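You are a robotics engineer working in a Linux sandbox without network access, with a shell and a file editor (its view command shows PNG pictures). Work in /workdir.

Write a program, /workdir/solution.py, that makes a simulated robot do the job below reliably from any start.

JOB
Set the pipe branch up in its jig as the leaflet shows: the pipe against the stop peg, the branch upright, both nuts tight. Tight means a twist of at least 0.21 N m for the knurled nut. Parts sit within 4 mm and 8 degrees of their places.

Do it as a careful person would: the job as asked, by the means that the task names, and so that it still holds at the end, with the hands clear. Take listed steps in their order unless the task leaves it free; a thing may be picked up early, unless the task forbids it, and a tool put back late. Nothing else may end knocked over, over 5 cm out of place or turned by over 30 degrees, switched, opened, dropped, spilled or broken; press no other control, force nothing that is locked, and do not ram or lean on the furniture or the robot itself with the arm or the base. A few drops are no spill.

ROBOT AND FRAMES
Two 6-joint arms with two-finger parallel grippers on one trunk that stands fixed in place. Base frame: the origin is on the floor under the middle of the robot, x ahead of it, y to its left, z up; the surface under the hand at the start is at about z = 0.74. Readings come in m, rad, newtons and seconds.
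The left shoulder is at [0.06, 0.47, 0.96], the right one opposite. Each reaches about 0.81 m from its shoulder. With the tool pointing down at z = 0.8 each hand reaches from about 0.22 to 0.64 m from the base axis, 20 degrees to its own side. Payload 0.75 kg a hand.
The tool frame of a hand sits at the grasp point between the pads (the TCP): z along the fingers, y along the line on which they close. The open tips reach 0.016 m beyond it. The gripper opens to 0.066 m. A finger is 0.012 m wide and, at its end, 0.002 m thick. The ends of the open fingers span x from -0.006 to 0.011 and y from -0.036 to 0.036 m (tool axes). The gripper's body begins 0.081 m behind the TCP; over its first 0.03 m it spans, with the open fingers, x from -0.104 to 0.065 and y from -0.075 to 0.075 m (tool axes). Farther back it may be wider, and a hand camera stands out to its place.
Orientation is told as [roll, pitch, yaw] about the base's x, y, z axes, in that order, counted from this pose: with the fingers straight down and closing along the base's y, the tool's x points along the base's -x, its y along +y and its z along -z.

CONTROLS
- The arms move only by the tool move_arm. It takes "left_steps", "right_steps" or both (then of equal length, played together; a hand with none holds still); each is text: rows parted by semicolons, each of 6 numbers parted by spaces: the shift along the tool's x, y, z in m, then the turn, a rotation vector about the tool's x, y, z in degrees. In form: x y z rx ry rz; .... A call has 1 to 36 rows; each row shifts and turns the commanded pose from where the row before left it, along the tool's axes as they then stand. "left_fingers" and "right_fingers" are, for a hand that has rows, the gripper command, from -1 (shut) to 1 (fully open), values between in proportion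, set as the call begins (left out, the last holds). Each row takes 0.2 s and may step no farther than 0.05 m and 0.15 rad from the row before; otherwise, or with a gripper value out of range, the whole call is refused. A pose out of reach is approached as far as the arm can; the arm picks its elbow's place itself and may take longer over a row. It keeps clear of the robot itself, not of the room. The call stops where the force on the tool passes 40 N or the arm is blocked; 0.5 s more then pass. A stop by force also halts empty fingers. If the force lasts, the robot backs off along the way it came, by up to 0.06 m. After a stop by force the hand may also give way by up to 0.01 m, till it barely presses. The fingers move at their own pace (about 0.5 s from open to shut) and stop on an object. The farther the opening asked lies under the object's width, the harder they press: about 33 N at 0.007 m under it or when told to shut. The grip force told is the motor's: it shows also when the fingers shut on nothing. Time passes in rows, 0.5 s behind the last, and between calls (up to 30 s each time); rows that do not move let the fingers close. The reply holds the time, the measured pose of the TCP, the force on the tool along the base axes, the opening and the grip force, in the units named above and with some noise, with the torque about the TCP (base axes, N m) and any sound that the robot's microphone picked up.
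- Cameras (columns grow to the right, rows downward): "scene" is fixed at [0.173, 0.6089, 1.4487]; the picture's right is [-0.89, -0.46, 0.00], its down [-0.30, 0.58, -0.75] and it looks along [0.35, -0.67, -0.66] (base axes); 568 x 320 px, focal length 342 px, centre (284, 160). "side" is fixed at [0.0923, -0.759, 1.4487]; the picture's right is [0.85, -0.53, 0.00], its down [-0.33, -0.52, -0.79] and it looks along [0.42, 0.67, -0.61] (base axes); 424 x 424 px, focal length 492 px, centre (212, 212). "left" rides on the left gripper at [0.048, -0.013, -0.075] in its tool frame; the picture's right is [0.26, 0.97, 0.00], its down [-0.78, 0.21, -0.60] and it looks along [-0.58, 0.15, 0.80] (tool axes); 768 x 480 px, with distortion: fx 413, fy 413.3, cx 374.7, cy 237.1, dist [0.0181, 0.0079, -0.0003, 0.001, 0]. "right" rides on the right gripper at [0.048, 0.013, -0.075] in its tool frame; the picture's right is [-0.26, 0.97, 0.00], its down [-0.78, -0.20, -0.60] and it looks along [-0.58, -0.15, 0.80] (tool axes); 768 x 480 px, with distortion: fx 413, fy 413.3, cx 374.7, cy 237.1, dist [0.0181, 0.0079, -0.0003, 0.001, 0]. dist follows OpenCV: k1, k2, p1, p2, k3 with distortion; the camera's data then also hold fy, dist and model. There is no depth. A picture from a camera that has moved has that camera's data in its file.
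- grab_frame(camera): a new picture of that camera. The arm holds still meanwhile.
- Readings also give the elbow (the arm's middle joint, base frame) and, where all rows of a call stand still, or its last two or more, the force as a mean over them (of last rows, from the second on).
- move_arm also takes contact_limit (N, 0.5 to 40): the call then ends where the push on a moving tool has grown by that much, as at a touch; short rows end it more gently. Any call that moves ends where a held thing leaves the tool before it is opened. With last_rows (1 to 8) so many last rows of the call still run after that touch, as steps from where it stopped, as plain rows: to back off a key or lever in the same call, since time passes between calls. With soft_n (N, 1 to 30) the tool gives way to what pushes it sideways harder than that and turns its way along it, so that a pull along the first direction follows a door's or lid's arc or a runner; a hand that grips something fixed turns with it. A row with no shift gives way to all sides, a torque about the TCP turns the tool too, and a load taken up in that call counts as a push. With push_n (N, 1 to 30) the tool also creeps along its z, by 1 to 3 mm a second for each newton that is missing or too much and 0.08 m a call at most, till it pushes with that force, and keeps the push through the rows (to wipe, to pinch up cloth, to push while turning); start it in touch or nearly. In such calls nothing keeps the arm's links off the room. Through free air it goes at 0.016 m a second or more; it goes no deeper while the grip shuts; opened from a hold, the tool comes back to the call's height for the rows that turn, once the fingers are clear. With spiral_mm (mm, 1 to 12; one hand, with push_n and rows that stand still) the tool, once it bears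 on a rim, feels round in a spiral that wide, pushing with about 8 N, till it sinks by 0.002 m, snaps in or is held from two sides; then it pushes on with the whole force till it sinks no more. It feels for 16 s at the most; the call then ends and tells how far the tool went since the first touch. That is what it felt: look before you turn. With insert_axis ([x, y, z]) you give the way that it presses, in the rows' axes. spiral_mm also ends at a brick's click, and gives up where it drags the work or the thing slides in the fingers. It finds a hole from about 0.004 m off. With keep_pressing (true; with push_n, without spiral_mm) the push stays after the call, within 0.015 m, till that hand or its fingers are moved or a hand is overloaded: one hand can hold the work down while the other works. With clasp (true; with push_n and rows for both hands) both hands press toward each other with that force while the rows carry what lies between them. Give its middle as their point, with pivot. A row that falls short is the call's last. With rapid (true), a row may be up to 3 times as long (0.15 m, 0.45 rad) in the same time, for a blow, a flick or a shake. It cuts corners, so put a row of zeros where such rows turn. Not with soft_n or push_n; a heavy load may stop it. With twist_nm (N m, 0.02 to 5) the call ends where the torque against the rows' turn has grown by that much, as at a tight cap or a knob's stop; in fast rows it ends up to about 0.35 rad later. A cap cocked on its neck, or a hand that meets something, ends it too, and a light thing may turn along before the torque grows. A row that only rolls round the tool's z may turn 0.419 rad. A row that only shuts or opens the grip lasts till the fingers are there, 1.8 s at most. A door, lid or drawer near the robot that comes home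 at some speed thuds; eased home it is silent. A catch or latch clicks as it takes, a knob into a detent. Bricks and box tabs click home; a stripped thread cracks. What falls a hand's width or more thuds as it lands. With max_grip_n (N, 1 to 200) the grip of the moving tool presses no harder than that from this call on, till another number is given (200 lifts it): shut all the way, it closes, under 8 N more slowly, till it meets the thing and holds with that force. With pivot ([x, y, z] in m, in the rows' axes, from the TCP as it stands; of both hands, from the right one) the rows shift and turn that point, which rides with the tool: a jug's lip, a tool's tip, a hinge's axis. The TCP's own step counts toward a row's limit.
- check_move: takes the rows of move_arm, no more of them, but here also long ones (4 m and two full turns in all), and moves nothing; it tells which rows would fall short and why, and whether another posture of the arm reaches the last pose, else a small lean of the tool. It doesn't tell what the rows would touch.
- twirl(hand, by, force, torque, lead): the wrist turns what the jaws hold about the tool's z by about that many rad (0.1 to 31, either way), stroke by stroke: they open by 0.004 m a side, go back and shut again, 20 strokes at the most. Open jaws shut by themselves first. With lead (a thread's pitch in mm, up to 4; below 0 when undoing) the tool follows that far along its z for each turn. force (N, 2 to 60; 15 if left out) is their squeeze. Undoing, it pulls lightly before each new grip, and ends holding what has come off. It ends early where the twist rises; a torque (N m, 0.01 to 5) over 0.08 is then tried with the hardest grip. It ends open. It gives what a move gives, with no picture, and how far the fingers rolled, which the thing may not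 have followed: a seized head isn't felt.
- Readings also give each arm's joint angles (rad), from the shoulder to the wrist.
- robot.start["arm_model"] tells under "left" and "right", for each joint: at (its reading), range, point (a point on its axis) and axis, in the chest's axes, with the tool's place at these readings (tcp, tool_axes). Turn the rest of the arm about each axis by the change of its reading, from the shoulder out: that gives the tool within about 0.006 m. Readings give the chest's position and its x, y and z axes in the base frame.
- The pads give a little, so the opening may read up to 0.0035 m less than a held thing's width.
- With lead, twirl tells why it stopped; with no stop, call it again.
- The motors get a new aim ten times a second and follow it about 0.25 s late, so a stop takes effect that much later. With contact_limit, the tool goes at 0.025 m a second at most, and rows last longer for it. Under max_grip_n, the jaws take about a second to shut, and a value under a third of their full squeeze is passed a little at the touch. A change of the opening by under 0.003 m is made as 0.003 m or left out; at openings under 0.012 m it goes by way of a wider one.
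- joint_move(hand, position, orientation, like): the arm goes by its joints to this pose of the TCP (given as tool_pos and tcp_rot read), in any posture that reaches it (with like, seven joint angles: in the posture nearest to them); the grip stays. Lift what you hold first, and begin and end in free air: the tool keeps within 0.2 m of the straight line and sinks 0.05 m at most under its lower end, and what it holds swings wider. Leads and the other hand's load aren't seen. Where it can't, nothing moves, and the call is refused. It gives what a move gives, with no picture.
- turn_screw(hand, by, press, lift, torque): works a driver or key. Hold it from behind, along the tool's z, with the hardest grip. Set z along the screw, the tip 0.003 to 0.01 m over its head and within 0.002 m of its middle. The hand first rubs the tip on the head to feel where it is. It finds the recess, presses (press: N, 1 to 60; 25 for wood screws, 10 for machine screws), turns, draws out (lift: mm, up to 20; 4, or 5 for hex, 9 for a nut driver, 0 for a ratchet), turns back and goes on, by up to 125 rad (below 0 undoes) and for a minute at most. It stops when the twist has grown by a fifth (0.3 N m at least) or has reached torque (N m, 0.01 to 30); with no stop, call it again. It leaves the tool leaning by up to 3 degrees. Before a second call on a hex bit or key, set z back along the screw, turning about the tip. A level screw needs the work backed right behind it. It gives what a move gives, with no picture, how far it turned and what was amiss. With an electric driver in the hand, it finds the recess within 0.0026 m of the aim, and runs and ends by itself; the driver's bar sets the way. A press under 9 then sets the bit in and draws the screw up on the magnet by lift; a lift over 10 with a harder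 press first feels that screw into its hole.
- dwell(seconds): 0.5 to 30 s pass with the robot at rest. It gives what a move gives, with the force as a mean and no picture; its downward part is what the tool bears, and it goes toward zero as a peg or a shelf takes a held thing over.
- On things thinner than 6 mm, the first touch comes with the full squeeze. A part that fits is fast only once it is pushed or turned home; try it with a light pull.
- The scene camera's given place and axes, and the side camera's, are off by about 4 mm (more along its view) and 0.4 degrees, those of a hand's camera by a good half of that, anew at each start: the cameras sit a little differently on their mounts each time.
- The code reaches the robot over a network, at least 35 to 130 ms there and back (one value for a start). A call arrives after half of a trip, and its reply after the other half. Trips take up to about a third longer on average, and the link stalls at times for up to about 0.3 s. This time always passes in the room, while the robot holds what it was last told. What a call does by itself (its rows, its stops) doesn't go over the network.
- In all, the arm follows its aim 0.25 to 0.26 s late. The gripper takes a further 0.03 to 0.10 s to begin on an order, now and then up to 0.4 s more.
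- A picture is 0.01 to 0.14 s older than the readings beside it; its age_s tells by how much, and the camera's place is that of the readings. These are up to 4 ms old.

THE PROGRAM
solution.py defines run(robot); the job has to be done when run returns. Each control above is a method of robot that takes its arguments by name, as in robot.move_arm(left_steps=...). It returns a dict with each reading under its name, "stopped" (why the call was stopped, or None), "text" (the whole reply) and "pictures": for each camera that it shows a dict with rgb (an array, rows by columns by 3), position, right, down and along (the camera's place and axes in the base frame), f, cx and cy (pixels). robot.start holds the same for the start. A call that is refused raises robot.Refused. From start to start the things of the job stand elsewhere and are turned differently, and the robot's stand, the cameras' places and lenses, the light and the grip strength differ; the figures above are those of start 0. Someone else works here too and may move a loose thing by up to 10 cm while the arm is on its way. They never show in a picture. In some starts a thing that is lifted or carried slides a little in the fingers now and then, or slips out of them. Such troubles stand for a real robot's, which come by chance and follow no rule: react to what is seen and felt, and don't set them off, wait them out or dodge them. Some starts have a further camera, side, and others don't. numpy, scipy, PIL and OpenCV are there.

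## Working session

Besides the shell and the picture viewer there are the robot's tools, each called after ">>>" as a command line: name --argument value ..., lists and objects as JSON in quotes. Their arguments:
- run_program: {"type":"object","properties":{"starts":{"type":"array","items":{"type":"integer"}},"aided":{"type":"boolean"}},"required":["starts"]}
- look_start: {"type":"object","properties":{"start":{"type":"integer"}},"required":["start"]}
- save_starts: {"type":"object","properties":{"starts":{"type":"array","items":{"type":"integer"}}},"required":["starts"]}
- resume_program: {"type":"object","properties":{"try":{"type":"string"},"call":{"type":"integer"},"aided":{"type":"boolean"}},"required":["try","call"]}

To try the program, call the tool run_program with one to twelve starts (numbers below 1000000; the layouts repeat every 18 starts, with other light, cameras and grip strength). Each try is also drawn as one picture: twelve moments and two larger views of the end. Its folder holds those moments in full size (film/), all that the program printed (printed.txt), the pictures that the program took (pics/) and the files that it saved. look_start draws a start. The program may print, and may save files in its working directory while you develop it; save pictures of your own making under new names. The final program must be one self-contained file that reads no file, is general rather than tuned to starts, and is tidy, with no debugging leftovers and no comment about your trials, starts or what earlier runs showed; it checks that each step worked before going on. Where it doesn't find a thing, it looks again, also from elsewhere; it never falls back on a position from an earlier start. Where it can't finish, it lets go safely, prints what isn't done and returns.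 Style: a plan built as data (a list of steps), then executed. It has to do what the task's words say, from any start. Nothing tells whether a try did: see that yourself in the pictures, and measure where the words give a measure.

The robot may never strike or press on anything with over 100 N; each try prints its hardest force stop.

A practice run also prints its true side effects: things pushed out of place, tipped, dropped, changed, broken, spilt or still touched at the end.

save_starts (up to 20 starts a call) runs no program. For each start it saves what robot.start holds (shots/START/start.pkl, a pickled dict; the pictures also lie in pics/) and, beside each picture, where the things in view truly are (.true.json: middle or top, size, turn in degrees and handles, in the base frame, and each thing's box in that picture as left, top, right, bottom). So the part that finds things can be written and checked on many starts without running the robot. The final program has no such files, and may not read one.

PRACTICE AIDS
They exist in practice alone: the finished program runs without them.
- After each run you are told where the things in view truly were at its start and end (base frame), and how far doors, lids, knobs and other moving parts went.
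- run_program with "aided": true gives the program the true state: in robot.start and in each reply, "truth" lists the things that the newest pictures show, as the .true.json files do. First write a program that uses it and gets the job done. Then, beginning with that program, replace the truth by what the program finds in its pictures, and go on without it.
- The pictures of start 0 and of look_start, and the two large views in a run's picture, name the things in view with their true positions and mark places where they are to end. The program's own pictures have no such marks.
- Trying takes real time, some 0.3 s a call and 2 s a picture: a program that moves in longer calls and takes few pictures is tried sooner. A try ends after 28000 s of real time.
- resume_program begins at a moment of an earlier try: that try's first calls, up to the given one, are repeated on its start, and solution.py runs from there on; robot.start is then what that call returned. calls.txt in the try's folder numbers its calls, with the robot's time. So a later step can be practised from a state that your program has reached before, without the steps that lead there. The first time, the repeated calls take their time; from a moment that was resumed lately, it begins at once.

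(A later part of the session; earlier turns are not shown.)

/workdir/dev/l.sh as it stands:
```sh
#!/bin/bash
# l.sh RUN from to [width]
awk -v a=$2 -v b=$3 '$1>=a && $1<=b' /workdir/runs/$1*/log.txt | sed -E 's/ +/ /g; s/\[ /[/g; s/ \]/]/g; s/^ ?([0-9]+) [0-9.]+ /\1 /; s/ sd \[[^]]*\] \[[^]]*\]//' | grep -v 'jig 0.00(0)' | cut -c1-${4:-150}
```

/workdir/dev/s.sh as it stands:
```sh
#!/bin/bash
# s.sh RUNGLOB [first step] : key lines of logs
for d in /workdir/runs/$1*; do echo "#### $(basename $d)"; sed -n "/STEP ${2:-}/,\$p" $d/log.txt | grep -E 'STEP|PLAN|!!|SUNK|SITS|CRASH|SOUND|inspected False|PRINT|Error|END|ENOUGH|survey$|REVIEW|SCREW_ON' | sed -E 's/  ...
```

```bash
cd /workdir; dev/s.sh 035_start22; dev/s.sh 035_start28
```

```text
#### 035_start22
33 STEP 0 right vee block
38 PLAN right final c3.6 w24 [46.2 -359.5 15. ] tilt15 roll-0 > [-17. -98. 31.] tilt15 roll0
63 SUNK [0.3 -0.4 0.1] Fz 7.3
68 SITS True [-0.4 -98. 16.1] h-179.9 l0.4 T[0. -98. 33.] yaw -90.0 tilt 0
68 STEP 1 left vee block
72 PLAN right relay c11.8 w52 [201.3 -370.8 23.5] tilt30 roll0 > [-201.5 -55.7 24. ] tilt30 roll0
100 SUNK [-0.2 1.2 0.2] Fz 6.4
108 PLAN left final c1.2 w24 [-210.1 -39.7 15. ] tilt15 roll-0 > [-17. 98. 31.] tilt15 roll0
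139 SUNK [0.1 -0.2 -0.5] Fz 9.6
144 SITS True [-0. 97.7 16.3] h180.0 l0.4 T[0. 98. 33.] yaw 90.0 tilt 0
144 STEP 2 stop peg
148 PLAN left final c4.6 w16 [62.3 208.1 51.3] tilt45 roll0 > [0. -128.6 54. ] tilt45 roll0
176 SUNK [-0.7 -0.6 -0.4] Fz 5.9
181 SITS True [0.4 -129. 1.4] h-59.8 l0.8 T[0. -129. 33.] yaw 55.0 tilt 0
181 STEP 3 pipe
185 PLAN right final c10.9 w42 [-122.2 -236.7 20.4] tilt31 roll10 > [0. -0.5 57.9] tilt31 roll10
216 SUNK [1.7 1.8 1.8] Fz 6.2
221 SITS True [0.1 -0.1 59. ] h90.1 l0.8 T[0. -0. 58.] yaw -90.0 tilt 0
221 STEP 4 saddle
226 PLAN left final c0.5 w34 [-0.4 226.2 17.6] tilt15 roll-0 > [-0. 0.2 89.5] tilt15 roll0
249 SUNK [-0.1 -1.6 -0.4] Fz 10.1
254 SITS True [0.1 -0.6 70.7] h90.2 l0.5 T[0. -0. 86.] yaw -88.0 tilt 0
254 STEP 5 right strap
259 PLAN none
271 PLAN right final c4.4 w22 [130.9 -218.6 11.4] tilt37 roll0 > [11.6 -60. 89.8] tilt38 roll0
301 SUNK [1.9 1.2 1.9] Fz 10.4
306 SITS True [33.7 -59.5 80.6] h0.1 l1.1 T[34. -59. 84.] yaw -90.0 tilt 0
306 STEP 6 left strap
310 PLAN none
324 PLAN none
336 PLAN right relay c11.4 w22 [198.3 -456. 10.8] tilt38 roll-0 > [-179.4 -63.7 11. ] tilt38 roll0
358 SUNK [1.4 0.3 0.9] Fz 8.0
366 PLAN left final c1.6 w22 [-153.3 -47.7 10.3] tilt15 roll0 > [25.6 60. 88.3] tilt15 roll0
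397 SUNK [-0. -0.8 0.3] Fz 10.2
403 SITS True [33.5 59.2 79.7] h0.5 l0.6 T[34. 60. 84.] yaw -90.0 tilt 0
403 STEP 7 right nut
407 PLAN left final4 c4.8 w30 [57.4 273.7 12.8] tilt45 roll-0 > [36.1 -60. 101.6] tilt45 roll0
409 !! pick: the nut is no longer where it was
417 inspected False [57.4 273.7 -0.2] h-0.0 l0.1 T[104. 220. 8.] yaw 174.0 tilt 0
427 PLAN left final4 c4.7 w30 [104.8 219.4 12.8] tilt37 roll0 > [36.1 -60. 101.6] tilt38 roll0
449 SUNK [0.2 0.2 -0.5] Fz 9.7
550 SITS True [36. -60. 89.1] h-0.0 l0.2 T[36. -60. 97.] yaw 134.0 tilt 0
550 STEP 8 left nut
554 PLAN left final5 c1.0 w30 [-172.9 246.7 12.6] tilt15 roll-0 > [36.1 60. 101.6] tilt15 roll0
577 SUNK [-0.6 -0.3 -0.6] Fz 7.1
663 SITS True [36.1 60. 89.1] h0.0 l0.2 T[36. 60. 97.] yaw -24.0 tilt 0
663 STEP 9 branch pipe
667 PLAN left final c2.9 w21 [126.2 90.4 49.9] tilt37 roll0 > [-0.1 0.1 137.3] tilt38 roll0
692 SUNK [0.2 0.8 0.7] Fz 9.8
698 SITS True [-0.5 0.5 88.5] h74.2 l1.2 T[1. 1. 117.] yaw 115.0 tilt 0
698 STEP 10 flange
702 PLAN left final c1.3 w58 [-151.6 63.9 13.2] tilt22 roll0 > [0.2 0.7 148.3] tilt22 roll0
731 SUNK [2.7 -1.4 -1.1] Fz 10.7
738 SITS True [0.9 0.4 135.7] h89.8 l0.9 T[1. 1. 144.] yaw 0.0 tilt 1
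748 SITS True [0.2 -128.7 2.2] h-59.8 l0.5 T[0. -129. 33.] yaw 55.0 tilt 0
753 SITS False [0.5 0.2 92.9] h74.3 l1.7 T[1. -0. 117.] yaw 114.0 tilt 1
753 REVIEW ['branch pipe'] 0.2/0.2 0.5/0.6 0.3/0.4 1.2/1.8 1.0/3.1 1.4/1.0 1.3/1.2 1.1/1.0 0.7/1.1 5.9/1.7 2.2/0.8
755 PRINT Not done: branch pipe.
755 END
 755 1665.6  real 1479 s, cpu 118 s
#### 035_start28
33 STEP 0 right vee block
37 PLAN right final c2.1 w24 [-176.4 -111.3 14.5] tilt23 roll0 > [-17. -98. 31.] tilt22 roll0
74 SUNK [-0.6 -0.5 0.4] Fz 7.1
80 SITS True [-0.2 -98.2 16.4] h180.0 l0.5 T[0. -98. 33.] yaw -90.0 tilt 0
80 STEP 1 left vee block
84 PLAN right relay c9.8 w52 [-218.6 -310.5 23.6] tilt0 roll-0 > [-146. -64. 24.] tilt0 roll0
102 SUNK [0.2 1.5 0.5] Fz 8.1
109 PLAN left final c4.2 w24 [-154. -48.5 14.3] tilt22 roll0 > [-17. 98. 31.] tilt22 roll0
140 SUNK [-0. -1.2 0.1] Fz 8.6
145 SITS True [-0.2 97.7 16.2] h-0.0 l0.4 T[0. 98. 33.] yaw -90.0 tilt 0
145 STEP 2 stop peg
149 PLAN left relay c5.3 w16 [60.7 267.6 41.6] tilt7 roll-0 > [-146. -22.9 42. ] tilt8 roll0
168 SUNK [0.3 -0.5 -0.2] Fz 8.2
175 PLAN right final c0.2 w16 [-146.4 -24.1 42. ] tilt0 roll0 > [0. -128.6 44. ] tilt0 roll0
212 SUNK [-0.2 0.2 -0.1] Fz 7.9
217 SITS True [0.2 -128.3 2.1] h30.0 l0.4 T[0. -128. 33.] yaw -36.0 tilt 0
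217 STEP 3 pipe
221 PLAN right final c12.3 w42 [57.6 -340.2 27.5] tilt22 roll10 > [0. -0.5 57.9] tilt25 roll10
246 SUNK [0.3 2.3 0.3] Fz 6.2
255 SITS True [0.3 1.1 57.9] h89.9 l0.5 T[0. 2. 58.] yaw -90.0 tilt 0
255 STEP 4 saddle
260 PLAN left final c1.2 w34 [-204.6 279.4 18.4] tilt22 roll-0 > [0.2 1.7 89.5] tilt22 roll0
279 SUNK [0.3 -0.8 -0.4] Fz 6.0
284 SITS True [0.3 1.3 71.6] h-89.7 l0.4 T[0. 1. 86.] yaw 93.0 tilt 0
284 STEP 5 right strap
289 PLAN none
302 PLAN right relay c11.5 w22 [154. -306.1 11.7] tilt22 roll1 > [-206.2 -100.3 11. ] tilt22 roll0
324 SUNK [0.5 2. 1.7] Fz 6.0
331 PLAN right final c1.8 w22 [-205.7 -128.6 10.5] tilt23 roll0 > [25.6 -60. 88.3] tilt22 roll0
368 SUNK [1.7 0.7 0.3] Fz 18.1
374 SITS True [33.8 -59.1 79.5] h-0.5 l0.6 T[34. -59. 84.] yaw -91.0 tilt 0
374 STEP 6 left strap
379 inspected False [-214. 479.5 0. ] h-90.7 l0.0 T[-6. 500. 55.] yaw -90.0 tilt 0
384 PLAN right relay c11.7 w22 [68.2 -443.6 9.3] tilt15 roll0 > [-157.4 -40.8 9.5] tilt15 roll0
398 !! go: the right arm was stopped: stopped in row 7 (right hand): the held thing left the tool
406 inspected False [37.5 -386.6 120.9] h-21.6 l5.0 T[124. -423. 5.] yaw 53.0 tilt 180
416 PLAN right relay c8.2 w22 [104. -409.9 8.2] tilt1 roll-0 > [-165.4 -10.8 8. ] tilt0 roll0
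434 SUNK [1.3 0.3 0.9] Fz 5.6
442 PLAN left final c2.0 w22 [-163.7 -11.9 10.1] tilt23 roll-0 > [11.6 60. 88.3] tilt22 roll0
471 SUNK [1.1 -0.8 0.6] Fz 11.8
476 SITS True [34.1 59.1 79.1] h0.4 l0.8 T[34. 59. 84.] yaw 90.0 tilt 180
476 STEP 7 right nut
480 PLAN right final5 c0.9 w30 [-177.8 75.5 12.9] tilt23 roll0 > [36.1 -60. 101.6] tilt22 roll0
504 SUNK [-0. -0.1 0.9] Fz 10.0
588 SITS True [36.1 -60.1 89.2] h0.0 l0.2 T[36. -60. 97.] yaw 133.0 tilt 0
588 STEP 8 left nut
593 PLAN left final5 c1.7 w30 [-2.7 370. 13. ] tilt30 roll-0 > [36.1 60. 101.6] tilt30 roll0
620 SUNK [-0.6 -0.1 1.1] Fz 8.8
704 SITS True [36. 60. 89.] h-0.0 l0.1 T[36. 60. 97.] yaw -90.0 tilt 0
704 STEP 9 branch pipe
708 PLAN left final c1.9 w21 [135.6 171.6 40. ] tilt37 roll-0 > [0.3 0.6 127.3] tilt38 roll0
742 SUNK [0.3 1. -0.8] Fz 5.7
757 SITS True [1.1 1.5 88.2] h-29.5 l1.2 T[2. 1. 117.] yaw 128.0 tilt 1
757 STEP 10 flange
761 PLAN left final c2.5 w58 [-43.2 267.4 13.4] tilt30 roll0 > [2.7 1.8 148.3] tilt30 roll0
783 SUNK [0.5 -0.9 0.5] Fz 7.5
794 SITS True [1. 0.9 135.6] h90.2 l0.3 T[1. 1. 144.] yaw 90.0 tilt 0
804 SITS True [-0.5 -129.1 2.2] h30.0 l0.2 T[0. -129. 33.] yaw -34.0 tilt 0
804 REVIEW [] 0.6/0.6 0.8/0.6 0.7/0.2 1.8/1.0 1.3/0.9 1.0/1.7 1.7/2.2 1.1/0.6 0.8/0.8 1.1/1.7 1.5/0.4
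806 PRINT The pipe branch is set up in its jig.
806 END
 806 1699.9  real 1438 s, cpu 121 s
```

```bash
cd /workdir; for s in 22 29 32; do echo "## $s"; tac runs/035_start$s/log.txt | sed -n '1,60p' | tac | grep -E 'branch|REVIEW|SITS' | sed -E 's/ +/ /g' | cut -c1-210; done
```

```text
## 22
 738 1628.4 SITS True [ 0.9 0.4 135.7] h89.8 l0.9 | truth pipe flange [ 1. 1. 144.] err [ 0.1 -0.6 0.7] yaw 0.0 tilt 1
 748 1646.5 SITS True [ 0.2 -128.7 2.2] h-59.8 l0.5 | truth stop peg [ 0. -129. 33.] err [0.5 0.3 0.2] yaw 55.0 tilt 0
 748 1646.5 [740] branch pipe 0.43(28) step [-0.8 -2.6 1.6] [ 3. -3.2 0. ] -> [ 0.7 0.5 90. ] h74.2 l4.1 sd [1.3 1.3 1.5] [1.1 1.4 3.5]
 748 1646.5 [742] branch pipe 0.28(55) step [0.5 0.1 1.1] [-0.7 1.6 0. ] -> [ 0.7 0.5 90. ] h74.2 l4.1 sd [1.3 1.3 1.5] [1.1 1.4 3.5]
 749 1646.5 [749] branch pipe 0.57(32) step [-0.5 -0.1 1.1] [-1.4 1.3 0. ] -> [ 0.5 0.2 90.7] h74.2 l3.0 sd [1.2 0.4 1.4] [0.9 1.2 3.5]
 753 1653.1 [751] branch pipe 0.54(94) step [0.2 0.9 2.2] [0.5 2.9 0. ] -> [ 0.4 0.6 92.7] h74.3 l2.7 sd [0.9 1.2 0.9] [0.9 0.6 4.1]
 753 1653.1 [753] branch pipe 0.43(108) step [-0.9 -0. 0. ] [-1.2 0.2 0. ] -> [ 0.5 0.2 92.9] h74.3 l1.7 sd [0.8 0.7 0.7] [0.4 0.5 4.1]
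 753 1653.1 SITS False [ 0.5 0.2 92.9] h74.3 l1.7 | truth short branch pipe [ 1. -0. 117.] err [0.3 0.4 5.9] yaw 114.0 tilt 1
 753 1653.1 REVIEW ['branch pipe'] 0.2/0.2 0.5/0.6 0.3/0.4 1.2/1.8 1.0/3.1 1.4/1.0 1.3/1.2 1.1/1.0 0.7/1.1 5.9/1.7 2.2/0.8
 755 1665.6 PRINT Not done: branch pipe.
## 29
 722 1589.7 SITS True [ 0.2 -0.7 135.6] h-0.2 l0.3 | truth pipe flange [ 0. -0. 144.] err [ 0.3 -0.7 0.6] yaw 180.0 tilt 0
 726 1595.5 [724] branch pipe 0.71(17) step [1.5 1.5 1.6] [-0.1 2.2 0. ] -> [-0.1 -1.9 87.9] h15.2 l1.0 sd [1.8 1.6 1.6] [2.1 2.2 3.5]
 726 1595.5 [726] branch pipe 0.75(16) step [1.5 1.5 1.4] [-2.2 1.1 0. ] -> [-0.1 -1.9 87.9] h15.2 l1.0 sd [1.8 1.6 1.6] [2.1 2.2 3.5]
 727 1595.5 [727] branch pipe 0.69(15) step [1.3 1.1 1.3] [-2.6 1.3 -0. ] -> [-0.1 -1.9 87.9] h15.2 l1.0 sd [1.8 1.6 1.6] [2.1 2.2 3.5]
 731 1603.7 [729] branch pipe 0.40(67) step [-0.8 2.3 3.9] [0.3 3.1 0. ] -> [-0.5 -0.1 91.1] h15.2 l3.9 sd [1.7 0.8 1.2] [0.5 1.4 4.1]
 731 1603.7 [731] branch pipe 0.32(91) step [ 0.5 -1. 1. ] [-0.8 -1.4 -0. ] -> [ 0.3 -0.3 91.8] h15.2 l2.4 sd [0.9 0.7 0.7] [0.4 0.5 4.1]
 731 1603.7 SITS False [ 0.3 -0.3 91.8] h15.2 l2.4 | truth short branch pipe [ 1. -0. 117.] err [ 0.5 -0. 4.8] yaw -165.0 tilt 0
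 731 1603.7 REVIEW ['branch pipe'] 1.3/0.6 1.0/0.6 0.7/0.3 0.7/0.5 1.3/1.0 1.0/0.8 0.7/0.8 0.5/0.3 0.7/0.5 4.7/2.4 0.7/0.3
 733 1610.1 PRINT Not done: branch pipe.
## 32
 861 1718.3 SITS True [ -0. -0.4 136.1] h0.1 l0.3 | truth pipe flange [ 0. 0. 144.] err [ 0. -0.4 1.1] yaw 90.0 tilt 0
 865 1725.4 [863] branch pipe 0.39(23) step [1.2 3.7 1.3] [2.2 0.1 0. ] -> [ 0.2 -0. 90.3] h-14.3 l2.4 sd [1.4 1. 1.5] [0.6 1.6 6.6]
 865 1725.4 [865] branch pipe 0.65(17) step [0.1 0.2 0.7] [ 0. -0.8 0. ] -> [ 0.2 -0. 90.3] h-14.3 l2.4 sd [1.4 1. 1.5] [0.6 1.6 6.6]
 866 1725.4 [866] branch pipe 0.40(27) step [-0.3 0.4 1.3] [-0.2 -0.2 -0. ] -> [ 0.1 0.5 91.5] h-14.3 l2.3 sd [0.6 0.9 0.9] [0.6 0.7 6.6]
 870 1734.3 [868] branch pipe 0.62(29) step [-1.5 -0.2 1.1] [ 1. -0.3 0. ] -> [-0.6 0.7 92.1] h-14.3 l1.6 sd [1.3 0.9 1.2] [0.6 1.6 6.9]
 870 1734.3 [870] branch pipe 0.40(70) step [ 0.5 -0.6 -0.2] [-0.5 0.8 -0. ] -> [-0.4 0.5 91.8] h-14.3 l2.4 sd [0.8 0.8 0.7] [0.5 0.4 6.9]
 870 1734.3 SITS False [-0.4 0.5 91.8] h-14.3 l2.4 | truth short branch pipe [ 0. 0. 117.] err [0.8 0.7 4.7] yaw -28.0 tilt 0
 870 1734.3 REVIEW ['branch pipe'] 0.8/0.7 0.8/0.8 0.4/0.1 1.6/0.9 1.7/0.8 1.2/0.5 1.1/1.3 0.7/1.8 0.7/1.2 4.7/2.4 0.8/0.1
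 872 1739.6 PRINT Not done: branch pipe.
```

```bash
cd /workdir; dev/l.sh 035_start28 229 255 190; echo; dev/l.sh 035_start22 196 221 190
```

```text
229 inch (-3 0 0 -3 9 -1)>(0 1 0 -5 13 2) [56.9 -337. 27.2] tilt21 roll9 lag [4.8 -1.1 5.6] F [-5.9 -0.8 0.8] w 55.8
230 inch (-3 1 0 1 -1 -4)>(-2 2 0 0 0 0) [56.7 -338.1 26.1] tilt21 roll9 lag [5.3 -1.5 5.8] F [-6.3 -0.8 2.] w 55.8
230 crept 0.8 -0.8
231 fingers 0 grip 33.3 -> [58.7 -338.5 27.] tilt21 roll9 lag [4.5 -1.7 6.] F [-2.9 -0.1 2.7] w 42.9
232 glide to [58.7 -338.5 67.] tilt21 roll9 -> [58.9 -339.5 67.4] tilt21 roll10 lag [13.8 1.4 40.3] F [1. -0.2 -8.] w 42.9
233 [233] pipe 0.79(307) step [-0.4 0.3 0.6] [-0.5 -0.5 -0.5] -> [58.3 -339.9 68.7] h92.9 l3.5
233 load True [58.3 -339.9 68.7] h92.9 l3.5 | truth drilled pipe [60. -341. 67.] err [-1.7 1.1 1.7] yaw -87.0 tilt 3
233 INSERT
233 BRING
234 go right [0.4 5.5 85.6] tilt24 roll10 -> [-1.2 6.4 82.7] tilt24 roll10 lag [5.6 5.8 19.9] F [-7.6 -6.9 -3.9] w 42.9 q [43.6 55.5 47.8 9.1 53.7 124.3]
235 [235] jig 0.69(214) step [-0.2 1.2 0.2] [-0.2 -0. -0.2]
235 [235] pipe 0.74(308) step [0. -0. 0.3] [-0.1 -0.1 0.1] -> [-1.9 5.5 84.5] h90.7 l0.3
235 load True [-1.9 5.5 84.5] h90.7 l0.3 | truth drilled pipe [-2. 5. 85.] err [0.1 0.5 -0.5] yaw -89.0 tilt 0
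236 hover 12 over [0.4 0.5 55.4] tilt24 roll10 -> [2.2 7.8 66.8] tilt26 roll11 lag [4.7 1.9 12.9] F [1.4 1.4 -2.6] w 42.9 miss -8 -4 3 4 18 -7
237 [237] jig 0.72(176) step [-0.1 0.4 -0.6] [-0. 0. -0.1]
237 [237] pipe 0.75(307) step [-0. -0. 0.1] [0. 0.1 -0.] -> [1.2 7.4 68.7] h90.0 l1.6
237 load True [1.2 7.4 68.7] h90.0 l1.6 | truth drilled pipe [1. 6. 68.] err [0.2 1.4 0.7] yaw -90.0 tilt 2
238 inch (-9 0 0 5 19 -8)>(-12 -2 17 11 9 -14) [1.6 0.4 61.9] tilt25 roll10 lag [5.5 3.9 16.6] F [-5.1 -4.1 -4.3] w 42.9
239 inch (2 4 0 -3 -4 0)>(0 2 0 -2 -7 0) [2.7 0.8 61.] tilt25 roll10 lag [4.1 3.9 14.7] F [1.9 1. -3.1] w 42.9
240 inch (2 3 0 -0 2 0)>(2 2 0 -4 0 0) [1.9 1.1 59.5] tilt25 roll10 lag [3. 4.6 13.9] F [-0.6 0.1 -3.9] w 42.9
240 crept 0.7 4.2
240 SINK
241 inch (1 3 0 -0 1 -0)>(0 1 3 -3 3 3) [0.9 -0.2 57.4] tilt24 roll10 lag [3.7 5.4 15.2] F [-5.7 -5.2 -2.6] w 42.9
242 inch (1 3 0 -0 -3 1)>(0 0 0 -2 0 2) [1.1 -0.5 57.4] tilt24 roll10 lag [3.1 6. 13.4] F [-3.2 -4.9 -0.9] w 42.9
243 inch (1 3 0 -0 -3 1)>(0 2 0 0 0 0) [0.9 -0.6 56.] tilt24 roll10 lag [2.5 6.5 11.6] F [-4.9 -5.8 0.] w 42.9
244 inch (1 3 0 -0 -3 1)>(2 0 -1 0 -2 2) [0.5 0.7 56.5] tilt24 roll10 lag [1.8 6.8 9.9] F [-7. -8. 1.9] w 42.9
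245 inch (0 3 0 0 0 0)>(0 2 -2 0 -1 1) [0.8 1. 56.] tilt24 roll10 lag [1.6 5.8 7.9] F [-6.6 -7.6 3.8] w 42.9
246 inch (0 3 0 0 0 0)>(2 0 0 2 -6 0) [0.7 2.8 56.5] tilt24 roll10 lag [1.2 3.9 5.9] F [-3.4 -4.4 6.2] w 42.9
246 SUNK [0.3 2.3 0.3] Fz 6.2
247 [247] jig 0.72(182) step [-0. 0.5 -0.1] [-0. 0.1 -0.1]
247 [247] pipe 0.76(307) step [-0.1 0. 0.2] [0.1 0.4 0.2] -> [0.1 1.9 58.1] h89.9 l0.4
247 load True [0.1 1.9 58.1] h89.9 l0.4 | truth drilled pipe [0. 1. 58.] err [0.1 0.9 0.1] yaw -90.0 tilt 0
247 LET_GO
248 fingers 0.066 grip 0.0 -> [-0.2 2.3 51.7] tilt24 roll10 lag [2.3 4. 10.5] F [-6.8 -6. 1.3] w 65.9
249 glide to [-4.8 -9.1 79.] tilt24 roll10 -> [-4. -8.6 78.] tilt24 roll10 lag [4.6 2.7 35.4] F [6.6 6.8 -1.2] w 65.9
250 glide to [-8.6 -20.1 115.3] tilt24 roll10 -> [-9.7 -20.8 113.6] tilt24 roll10 lag [5.3 1.3 34.1] F [3.1 2.5 -2.9] w 65.9
251 [251] jig 0.64(412) step [-1. -0.1 0.] [-0.4 0.1 -0.]
251 [251] pipe 0.77(341) step [-0.1 -0.1 0.4] [0.1 -0.4 0.1] -> [0.2 1.9 58.4] h90.0 l0.3
252 go right [-48.2 -5.9 154.8] tilt12 roll0 -> [-47.6 -6.8 153.8] tilt12 roll0 lag [-0.5 3.4 10.5] F [-4.5 -6.2 -0.9] w 65.9 q [51.6 52.8 36.5 -10.4 78.5 35.7]
253 [253] jig 0.53(520) step [-0.7 -0.6 -0.3] [-0.2 0. 0.]
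254 go right [-19.4 -44.9 154.8] tilt12 roll0 -> [-19.4 -44.7 154.4] tilt12 roll-0 lag [2.6 1. 32.8] F [8.4 8.3 0.] w 65.9 q [42.9 49.9 41.9 3.2 76.1 -34.6]
255 [255] jig 0.51(608) step [1. -0.8 -0.6] [-0.1 -0. -0.1]
255 [253] pipe 0.76(356) step [-0.5 0.7 -0.7] [-0.3 0.4 0.] -> [-0.3 1.5 57.9] h90.0 l0.6
255 [255] pipe 0.78(241) step [-1.1 -1.4 0.] [0.1 0.1 -0.1] -> [0.3 1.1 57.9] h89.9 l0.5
255 SITS True [0.3 1.1 57.9] h89.9 l0.5 | truth drilled pipe [0. 2. 58.] err [0.3 -0.9 -0.1] yaw -90.0 tilt 0
255 ===== STEP 4 saddle (real 349 s, cpu 59 s)
255 inspect saddle [-203.3 279.9 0.] h0.0 l0.0

196 [196] pipe 0.78(312) step [0.6 0.2 0.3] [-0.6 -0.7 0.3] -> [-121.6 -236.4 65.] h86.9 l0.7
196 load True [-121.6 -236.4 65.] h86.9 l0.7 | truth drilled pipe [-122. -237. 64.] err [0.4 0.6 1.] yaw -93.0 tilt 1
196 INSERT
196 BRING
197 go right [0.1 3.8 86.8] tilt30 roll9 -> [-1.8 3.3 84.7] tilt30 roll9 lag [5.7 5.6 20.6] F [-7.9 -7.8 -4.5] w 42.9 q [42.9 62.6 34.4 19.6 56.8 125.2]
198 [198] jig 0.70(203) step [-1.2 0.1 -0.3] [0.1 0.1 0.1]
198 [198] pipe 0.79(311) step [0. 0. 0.3] [-0.1 0.1 0.] -> [-1.5 3.2 85.3] h90.0 l0.8
198 load True [-1.5 3.2 85.3] h90.0 l0.8 | truth drilled pipe [-2. 3. 85.] err [0.5 0.2 0.3] yaw -90.0 tilt 1
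199 hover 12 over [0.1 -1.2 56.6] tilt30 roll9 -> [-0. 4.7 62.2] tilt31 roll10 lag [5.2 3.1 19.4] F [1.5 1.7 -3.2] w 42.9 miss -8 -13 3 4 16 -2
200 [200] jig 0.74(170) step [-1.2 -0.2 -1.2] [0. 0.1 0.]
200 [200] pipe 0.81(310) step [-0.1 0. 0.1] [0. 0.3 -0.1] -> [-0.5 4.9 63.4] h90.1 l1.2
200 load True [-0.5 4.9 63.4] h90.1 l1.2 | truth drilled pipe [-1. 5. 62.] err [0.5 -0.1 1.4] yaw -90.0 tilt 1
201 inch (-8 0 0 8 12 -5)>(-7 8 -5 6 5 -1) [1.8 1.1 59.3] tilt31 roll10 lag [5.3 3.2 22.5] F [-0.5 -0.2 -3.4] w 42.9
202 inch (-2 0 0 2 11 -3)>(0 0 -2 2 10 -5) [0.1 0.7 59.2] tilt31 roll10 lag [5.1 2.3 21.7] F [-3.1 -1.6 -4.1] w 42.9
203 inch (-2 0 0 1 3 -4)>(-2 0 -7 4 13 -4) [-0.3 0.2 60.9] tilt31 roll9 lag [6.4 1.4 20.4] F [0.9 2.1 -1.7] w 42.9
204 inch (-2 5 0 2 -2 -5)>(0 0 4 5 -6 -7) [-0.7 0.7 60.] tilt31 roll9 lag [6.6 0.2 18.3] F [2.3 4.6 -1.4] w 42.9
205 inch (-3 1 0 2 -0 -5)>(-1 2 2 3 -5 -5) [-0.3 0.5 58.4] tilt31 roll9 lag [7.5 -0.9 18.3] F [4.6 7.1 1.2] w 42.9
206 inch (-2 0 0 1 2 -3)>(0 -2 0 2 0 -2) [-0.3 0.9 59.8] tilt31 roll10 lag [8.1 -2. 18.2] F [4.7 8. 2.2] w 42.9
207 inch (-3 0 0 2 2 -5)>(0 0 3 4 -3 -5) [-0.8 1.2 59.1] tilt31 roll10 lag [8.7 -3.4 18.1] F [6.3 9.1 2.2] w 42.9
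208 inch (-4 0 0 2 2 -5)>(0 0 0 1 -2 0) [-0.6 1.5 59.3] tilt31 roll10 lag [9.8 -4.8 18.1] F [-0.8 4.9 -0.1] w 42.9
209 inch (-4 0 0 2 4 -5)>(-2 0 0 2 5 -4) [-0.6 0.4 59.] tilt31 roll9 lag [11.2 -6.3 17.5] F [1.5 7.1 -6.] w 42.9
210 inch (-2 0 0 2 -0 -4)>(0 0 -5 0 7 -7) [-1. 0.5 60.3] tilt31 roll9 lag [12.7 -6.6 17.3] F [3.8 8. -1.2] w 43.1
211 inch (-3 1 0 3 -2 -6)>(0 0 2 2 0 -1) [-1.6 0.4 59.6] tilt31 roll9 lag [14.1 -7.6 16.8] F [-5.8 3.4 -2.1] w 42.9
212 inch (-3 0 0 3 -4 -6)>(-2 2 -6 5 5 -9) [-1.1 0.4 60.4] tilt31 roll9 lag [16.2 -8.4 16.8] F [-1.5 5.6 -1.7] w 43.1
213 inch (-3 1 0 3 -3 -6)>(-2 0 2 2 0 -4) [-0.7 -0.6 59.7] tilt31 roll9 lag [17.4 -9.2 16.3] F [-10.5 0.1 -1.5] w 43.1
214 inch (-1 1 0 2 -5 -4)>(0 2 -2 2 0 -1) [-0.8 -0.2 59.2] tilt31 roll9 lag [18.4 -9.3 16.3] F [-12.2 -1.4 -1.6] w 43.1
215 inch (-2 0 0 2 -3 -4)>(-3 3 -7 1 -7 -13) [2.6 -0. 60.5] tilt32 roll10 lag [16.6 -9.9 16.4] F [-1.5 5.8 0.1] w 43.1
216 inch (1 1 0 -0 7 -0)>(0 0 6 9 -7 -7) [1.9 0.7 59.3] tilt32 roll10 lag [14.8 -10.5 15.3] F [3.1 10.2 6.2] w 43.1
216 crept 1.9 1.9
216 SINK
216 SUNK [1.7 1.8 1.8] Fz 6.2
217 [217] jig 0.78(148) step [-1. -0.2 -0.5] [-0.1 0.1 0.]
217 [217] pipe 0.77(306) step [0. 0. -0.] [-0.5 2.2 -1.1] -> [2. 0.5 60.1] h91.2 l1.1
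217 load True [2. 0.5 60.1] h91.2 l1.1 | truth drilled pipe [2. -0. 60.] err [-0. 0.5 0.1] yaw -89.0 tilt 2
217 LET_GO
218 fingers 0.066 grip 0.0 -> [1.4 -0.3 59.4] tilt32 roll10 lag [15.6 -9.6 15.4] F [-5.7 2.8 -0.8] w 65.7
219 glide to [-2.4 -15.6 84.9] tilt32 roll10 -> [-2.2 -16. 85.4] tilt32 roll10 lag [6. 3.5 37.8] F [7.5 6.8 -0.9] w 65.9
220 glide to [-6.1 -31.3 120.9] tilt32 roll10 -> [-6.6 -31.6 121.5] tilt32 roll10 lag [3.6 1.5 34.8] F [4.6 3.8 -1.9] w 65.9
221 [221] jig 0.71(432) step [-0.9 -0.5 -0.] [-0.1 0.2 0.1]
221 [221] pipe 0.74(329) step [-0.5 1.9 -1.2] [0.7 -1.1 -1.2] -> [0.1 -0.1 59.] h90.1 l0.8
221 SITS True [0.1 -0.1 59.] h90.1 l0.8 | truth drilled pipe [0. -0. 58.] err [0.1 -0.1 1.] yaw -90.0 tilt 0
221 ===== STEP 4 saddle (real 342 s, cpu 55 s)
221 inspect saddle [0.7 227.5 0.] h0.0 l0.0
```

```bash
cd /workdir; for s in 24 29 30 32; do dev/s.sh 035_start$s | grep -vE 'SITS True|SUNK' ; done
```

```text
#### 035_start24
33 STEP 0 right vee block
38 PLAN right final c2.2 w24 [-113.2 -188.7 14.9] tilt15 roll0 > [-17. -98. 31.] tilt15 roll0
76 STEP 1 left vee block
80 PLAN left final c5.2 w52 [-123.2 -42.6 23.4] tilt23 roll-0 > [-0. 98. 40.] tilt22 roll0
115 STEP 2 stop peg
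119 PLAN left relay c5.5 w16 [36.2 202. 41.4] tilt15 roll-0 > [-152. -41.6 42. ] tilt15 roll0
148 PLAN right final c0.2 w16 [-150.6 -42.9 41.8] tilt0 roll0 > [-0. -128.6 44. ] tilt0 roll0
178 STEP 3 pipe
182 PLAN right final c10.5 w42 [-79. -412.8 22.1] tilt13 roll10 > [-0. -0.5 57.9] tilt21 roll20
191 !! pick: the fingers did not close on the pipe
200 PLAN right final c9.8 w42 [-88.4 -425.1 21.7] tilt25 roll-12 > [0. 11.5 57.9] tilt25 roll10
231 STEP 4 saddle
236 PLAN left relay c8.8 w34 [133.5 159.8 17.8] tilt38 roll-0 > [-211.9 -121.5 18.5] tilt38 roll0
238 !! pick: the saddle is no longer where it was
246 inspected False [133.5 159.7 -0.7] h12.6 l0.2 T[55. 202. 15.] yaw -171.0 tilt 0
256 PLAN left final c2.1 w34 [55.6 201.9 17.8] tilt30 roll-0 > [0.2 -2.8 89.5] tilt30 roll0
284 STEP 5 right strap
289 PLAN right relay c10.7 w22 [127.1 -254.5 10.7] tilt30 roll-0 > [-212.5 -99. 11. ] tilt30 roll0
320 PLAN right final c1.8 w22 [-212.8 -130.6 10.6] tilt23 roll0 > [25.6 -60. 88.3] tilt22 roll0
354 STEP 6 left strap
358 PLAN right relay c7.9 w22 [87.8 -347. 7.8] tilt1 roll-0 > [-212.3 -128.7 8. ] tilt0 roll0
386 PLAN left final c2.0 w22 [-211.6 -97.2 11. ] tilt23 roll-0 > [11.6 60. 88.3] tilt22 roll0
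420 STEP 7 right nut
424 PLAN right final5 c1.3 w30 [-192. 57.2 12.6] tilt22 roll-0 > [36.1 -60. 101.6] tilt22 roll0
539 STEP 8 left nut
544 PLAN left final5 c1.5 w30 [-0. 325.3 12.9] tilt30 roll0 > [36.1 60. 101.6] tilt30 roll0
661 STEP 9 branch pipe
665 PLAN left final c1.3 w21 [-25.6 236.8 40.1] tilt30 roll0 > [0.4 -1.6 127.3] tilt30 roll0
710 STEP 10 flange
714 PLAN left final c2.4 w58 [-122.5 89.4 13.6] tilt30 roll-0 > [-0.2 -0.3 148.3] tilt30 roll0
766 REVIEW [] 0.6/0.5 0.4/0.6 0.7/1.4 1.1/0.4 1.7/0.5 0.3/0.5 0.8/0.9 0.7/0.8 0.5/0.6 2.1/1.4 0.5/0.3
768 PRINT The pipe branch is set up in its jig.
768 END
 768 1651.8  real 1431 s, cpu 121 s
#### 035_start29
33 STEP 0 right vee block
38 PLAN right final c4.4 w24 [140.6 -332.6 14.3] tilt22 roll0 > [-17. -98. 31.] tilt22 roll0
76 STEP 1 left vee block
80 PLAN right relay c8.7 w52 [26.1 -262.8 23.5] tilt7 roll-0 > [-222.9 16.8 24. ] tilt8 roll0
108 PLAN left final c2.7 w24 [-231.7 32. 15.5] tilt7 roll-0 > [-17. 98. 31.] tilt8 roll0
140 STEP 2 stop peg
144 PLAN left relay c5.2 w16 [56.3 249.3 41.8] tilt0 roll-0 > [-222.5 17.4 42. ] tilt0 roll0
169 PLAN right final c0.2 w16 [-223.3 17.1 41.8] tilt0 roll0 > [0. -128.6 44. ] tilt0 roll0
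198 STEP 3 pipe
202 PLAN right final c12.3 w42 [-76.3 -367.4 24.4] tilt36 roll33 > [-0. -12.5 57.9] tilt18 roll10
231 STEP 4 saddle
236 PLAN left final c1.4 w34 [-17.3 343.1 17.9] tilt30 roll0 > [0.4 -1.4 89.5] tilt30 roll0
272 STEP 5 right strap
277 PLAN right final c1.6 w22 [-100.8 -167.9 10.7] tilt22 roll-1 > [25.6 -60. 88.3] tilt22 roll0
313 STEP 6 left strap
317 PLAN right relay c8.8 w22 [124.4 -414. 9.4] tilt8 roll-1 > [-170.4 -22.2 9.5] tilt8 roll0
345 PLAN left final c2.3 w22 [-182.4 -22.9 10.9] tilt23 roll0 > [11.6 60. 88.3] tilt22 roll0
396 STEP 7 right nut
400 PLAN right final5 c4.1 w30 [-190.6 171.7 12.8] tilt37 roll-0 > [36.1 -60. 101.6] tilt38 roll0
517 STEP 8 left nut
522 PLAN left final5 c1.7 w30 [-180.5 300.6 12.7] tilt30 roll0 > [36.1 60. 101.6] tilt30 roll0
638 STEP 9 branch pipe
642 PLAN left final c1.3 w21 [-2.1 189. 39.9] tilt30 roll-0 > [0.5 -1.2 127.3] tilt30 roll0
677 STEP 10 flange
681 PLAN right final c2.3 w58 [-133.7 88.9 13.1] tilt37 roll-0 > [0.6 -0.7 148.3] tilt38 roll0
731 SITS False [0.3 -0.3 91.8] h15.2 l2.4 T[1. -0. 117.] yaw -165.0 tilt 0
731 REVIEW ['branch pipe'] 1.3/0.6 1.0/0.6 0.7/0.3 0.7/0.5 1.3/1.0 1.0/0.8 0.7/0.8 0.5/0.3 0.7/0.5 4.7/2.4 0.7/0.3
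733 PRINT Not done: branch pipe.
733 END
 733 1610.1  real 1406 s, cpu 111 s
#### 035_start30
33 STEP 0 right vee block
38 PLAN right final c3.1 w24 [204.7 -451.6 14.5] tilt22 roll0 > [-17. -98. 31.] tilt22 roll0
72 STEP 1 left vee block
76 PLAN left final c3.7 w52 [-159.8 -86.3 23.4] tilt30 roll-0 > [0. 98. 40.] tilt30 roll0
109 STEP 2 stop peg
113 PLAN left relay c5.1 w16 [8.5 258.7 41.3] tilt1 roll-0 > [-142.8 19. 42. ] tilt0 roll0
137 PLAN right final c0.1 w16 [-142.7 19.1 41.7] tilt0 roll0 > [0. -128.6 44. ] tilt0 roll0
167 STEP 3 pipe
171 PLAN right relay c29.3 w42 [57.4 -306.1 21.9] tilt20 roll-19 > [-0. 9.5 57.9] tilt31 roll30
202 PLAN right final c12.6 w42 [0.5 8.3 59.3] tilt22 roll2 > [-0. -0.5 57.9] tilt30 roll20
233 STEP 4 saddle
237 inspected False [-175.8 -255.7 16.9] h47.0 l90.0 T[-190. -223. 5.] yaw 179.0 tilt 0
242 PLAN left final c3.6 w34 [235.2 281.4 18.1] tilt38 roll-0 > [-0. -1.1 89.5] tilt38 roll0
276 STEP 5 right strap
281 PLAN right final c1.0 w22 [95.1 -371.1 8.9] tilt8 roll-0 > [25.6 -60. 88.3] tilt8 roll0
319 STEP 6 left strap
323 PLAN right final c6.4 w22 [-189.8 -200.3 11.3] tilt45 roll-0 > [11.7 60. 89.8] tilt45 roll0
357 STEP 7 right nut
361 PLAN right final5 c3.3 w30 [-108.9 172.8 13. ] tilt37 roll0 > [36.1 -60. 101.6] tilt38 roll0
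472 STEP 8 left nut
477 PLAN left final5 c1.0 w30 [-89.5 278.4 12.7] tilt23 roll0 > [36.1 60. 101.6] tilt22 roll0
590 STEP 9 branch pipe
594 PLAN left final c0.6 w21 [55.5 213.1 39.9] tilt22 roll-0 > [0.4 -2. 127.3] tilt22 roll0
626 STEP 10 flange
630 PLAN left final c1.5 w58 [-4.3 326.8 13.2] tilt30 roll-0 > [0.1 -0. 148.3] tilt30 roll0
679 REVIEW [] 0.7/0.4 0.3/0.7 1.1/0.6 0.3/0.3 1.5/2.3 0.6/0.6 1.0/2.5 0.4/0.3 0.5/0.8 1.2/0.8 0.8/0.2
681 PRINT The pipe branch is set up in its jig.
681 END
 681 1461.4  real 1292 s, cpu 106 s
#### 035_start32
33 STEP 0 right vee block
38 PLAN right final c2.2 w24 [122.2 -167.6 14. ] tilt22 roll-0 > [17. -98. 31.] tilt22 roll0
70 STEP 1 left vee block
74 PLAN right final c6.2 w24 [-113.5 -133.3 14.6] tilt23 roll0 > [-17. 98. 31.] tilt22 roll0
117 STEP 2 stop peg
122 PLAN left relay c5.5 w16 [101.9 217.6 41.5] tilt15 roll-0 > [-143.4 109.5 42. ] tilt15 roll0
150 PLAN right final c0.2 w16 [-144.2 109.4 41.6] tilt8 roll0 > [-0. -128.6 44. ] tilt8 roll0
182 STEP 3 pipe
186 PLAN right final c5.2 w42 [47. -326.5 27.7] tilt10 roll2 > [0. -0.5 57.9] tilt8 roll0
217 STEP 4 saddle
222 PLAN left final c1.2 w34 [160.8 351.1 17.5] tilt30 roll0 > [0. -0.2 89.5] tilt30 roll0
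251 STEP 5 right strap
256 PLAN right final c1.3 w22 [23.8 -252.9 9.6] tilt8 roll-0 > [55.6 -60. 88.3] tilt8 roll0
292 STEP 6 left strap
297 inspected False [-241.6 489.3 0. ] h91.0 l0.0 T[-6. 500. 55.] yaw -90.0 tilt 0
299 !! go: the left arm was stopped: it does not get where it is told to
301 !! go: the left arm was stopped: it does not get where it is told to
301 inspected False [-241.6 489.3 0. ] h91.0 l0.0 T[-6. 500. 55.] yaw -90.0 tilt 0
305 inspected False [-211.1 480.6 0. ] h87.0 l0.0 T[-6. 500. 55.] yaw -90.0 tilt 0
305 survey
338 PLAN right final c2.8 w22 [140.8 -307.6 10.6] tilt30 roll-0 > [25.6 60. 89.8] tilt30 roll0
373 STEP 7 right nut
378 PLAN left relay c5.2 w30 [-34.8 254.4 12.8] tilt0 roll-0 > [-143.3 111. 13. ] tilt0 roll0
406 PLAN right final5 c0.2 w30 [-144. 110.5 12.8] tilt7 roll0 > [36.1 -60. 101.6] tilt8 roll0
519 STEP 8 left nut
524 PLAN left final5 c1.7 w30 [24.8 289.3 12.8] tilt30 roll0 > [36.1 60. 101.6] tilt30 roll0
634 STEP 9 branch pipe
638 PLAN left final c3.3 w21 [154.7 137.4 49.8] tilt45 roll-0 > [0.1 0.2 137.3] tilt45 roll0
680 STEP 10 flange
684 PLAN right final c0.2 w58 [-147.9 -18.6 13. ] tilt7 roll-0 > [1.1 0.9 148.3] tilt8 roll0
784 !! insert: the flange does not go into its place
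803 PLAN right final c0.4 w58 [-146.8 -18.6 13.7] tilt15 roll-0 > [5.2 5.3 148.3] tilt15 roll0
870 SITS False [-0.4 0.5 91.8] h-14.3 l2.4 T[0. 0. 117.] yaw -28.0 tilt 0
870 REVIEW ['branch pipe'] 0.8/0.7 0.8/0.8 0.4/0.1 1.6/0.9 1.7/0.8 1.2/0.5 1.1/1.3 0.7/1.8 0.7/1.2 4.7/2.4 0.8/0.1
872 PRINT Not done: branch pipe.
872 END
 872 1739.6  real 1523 s, cpu 128 s
```

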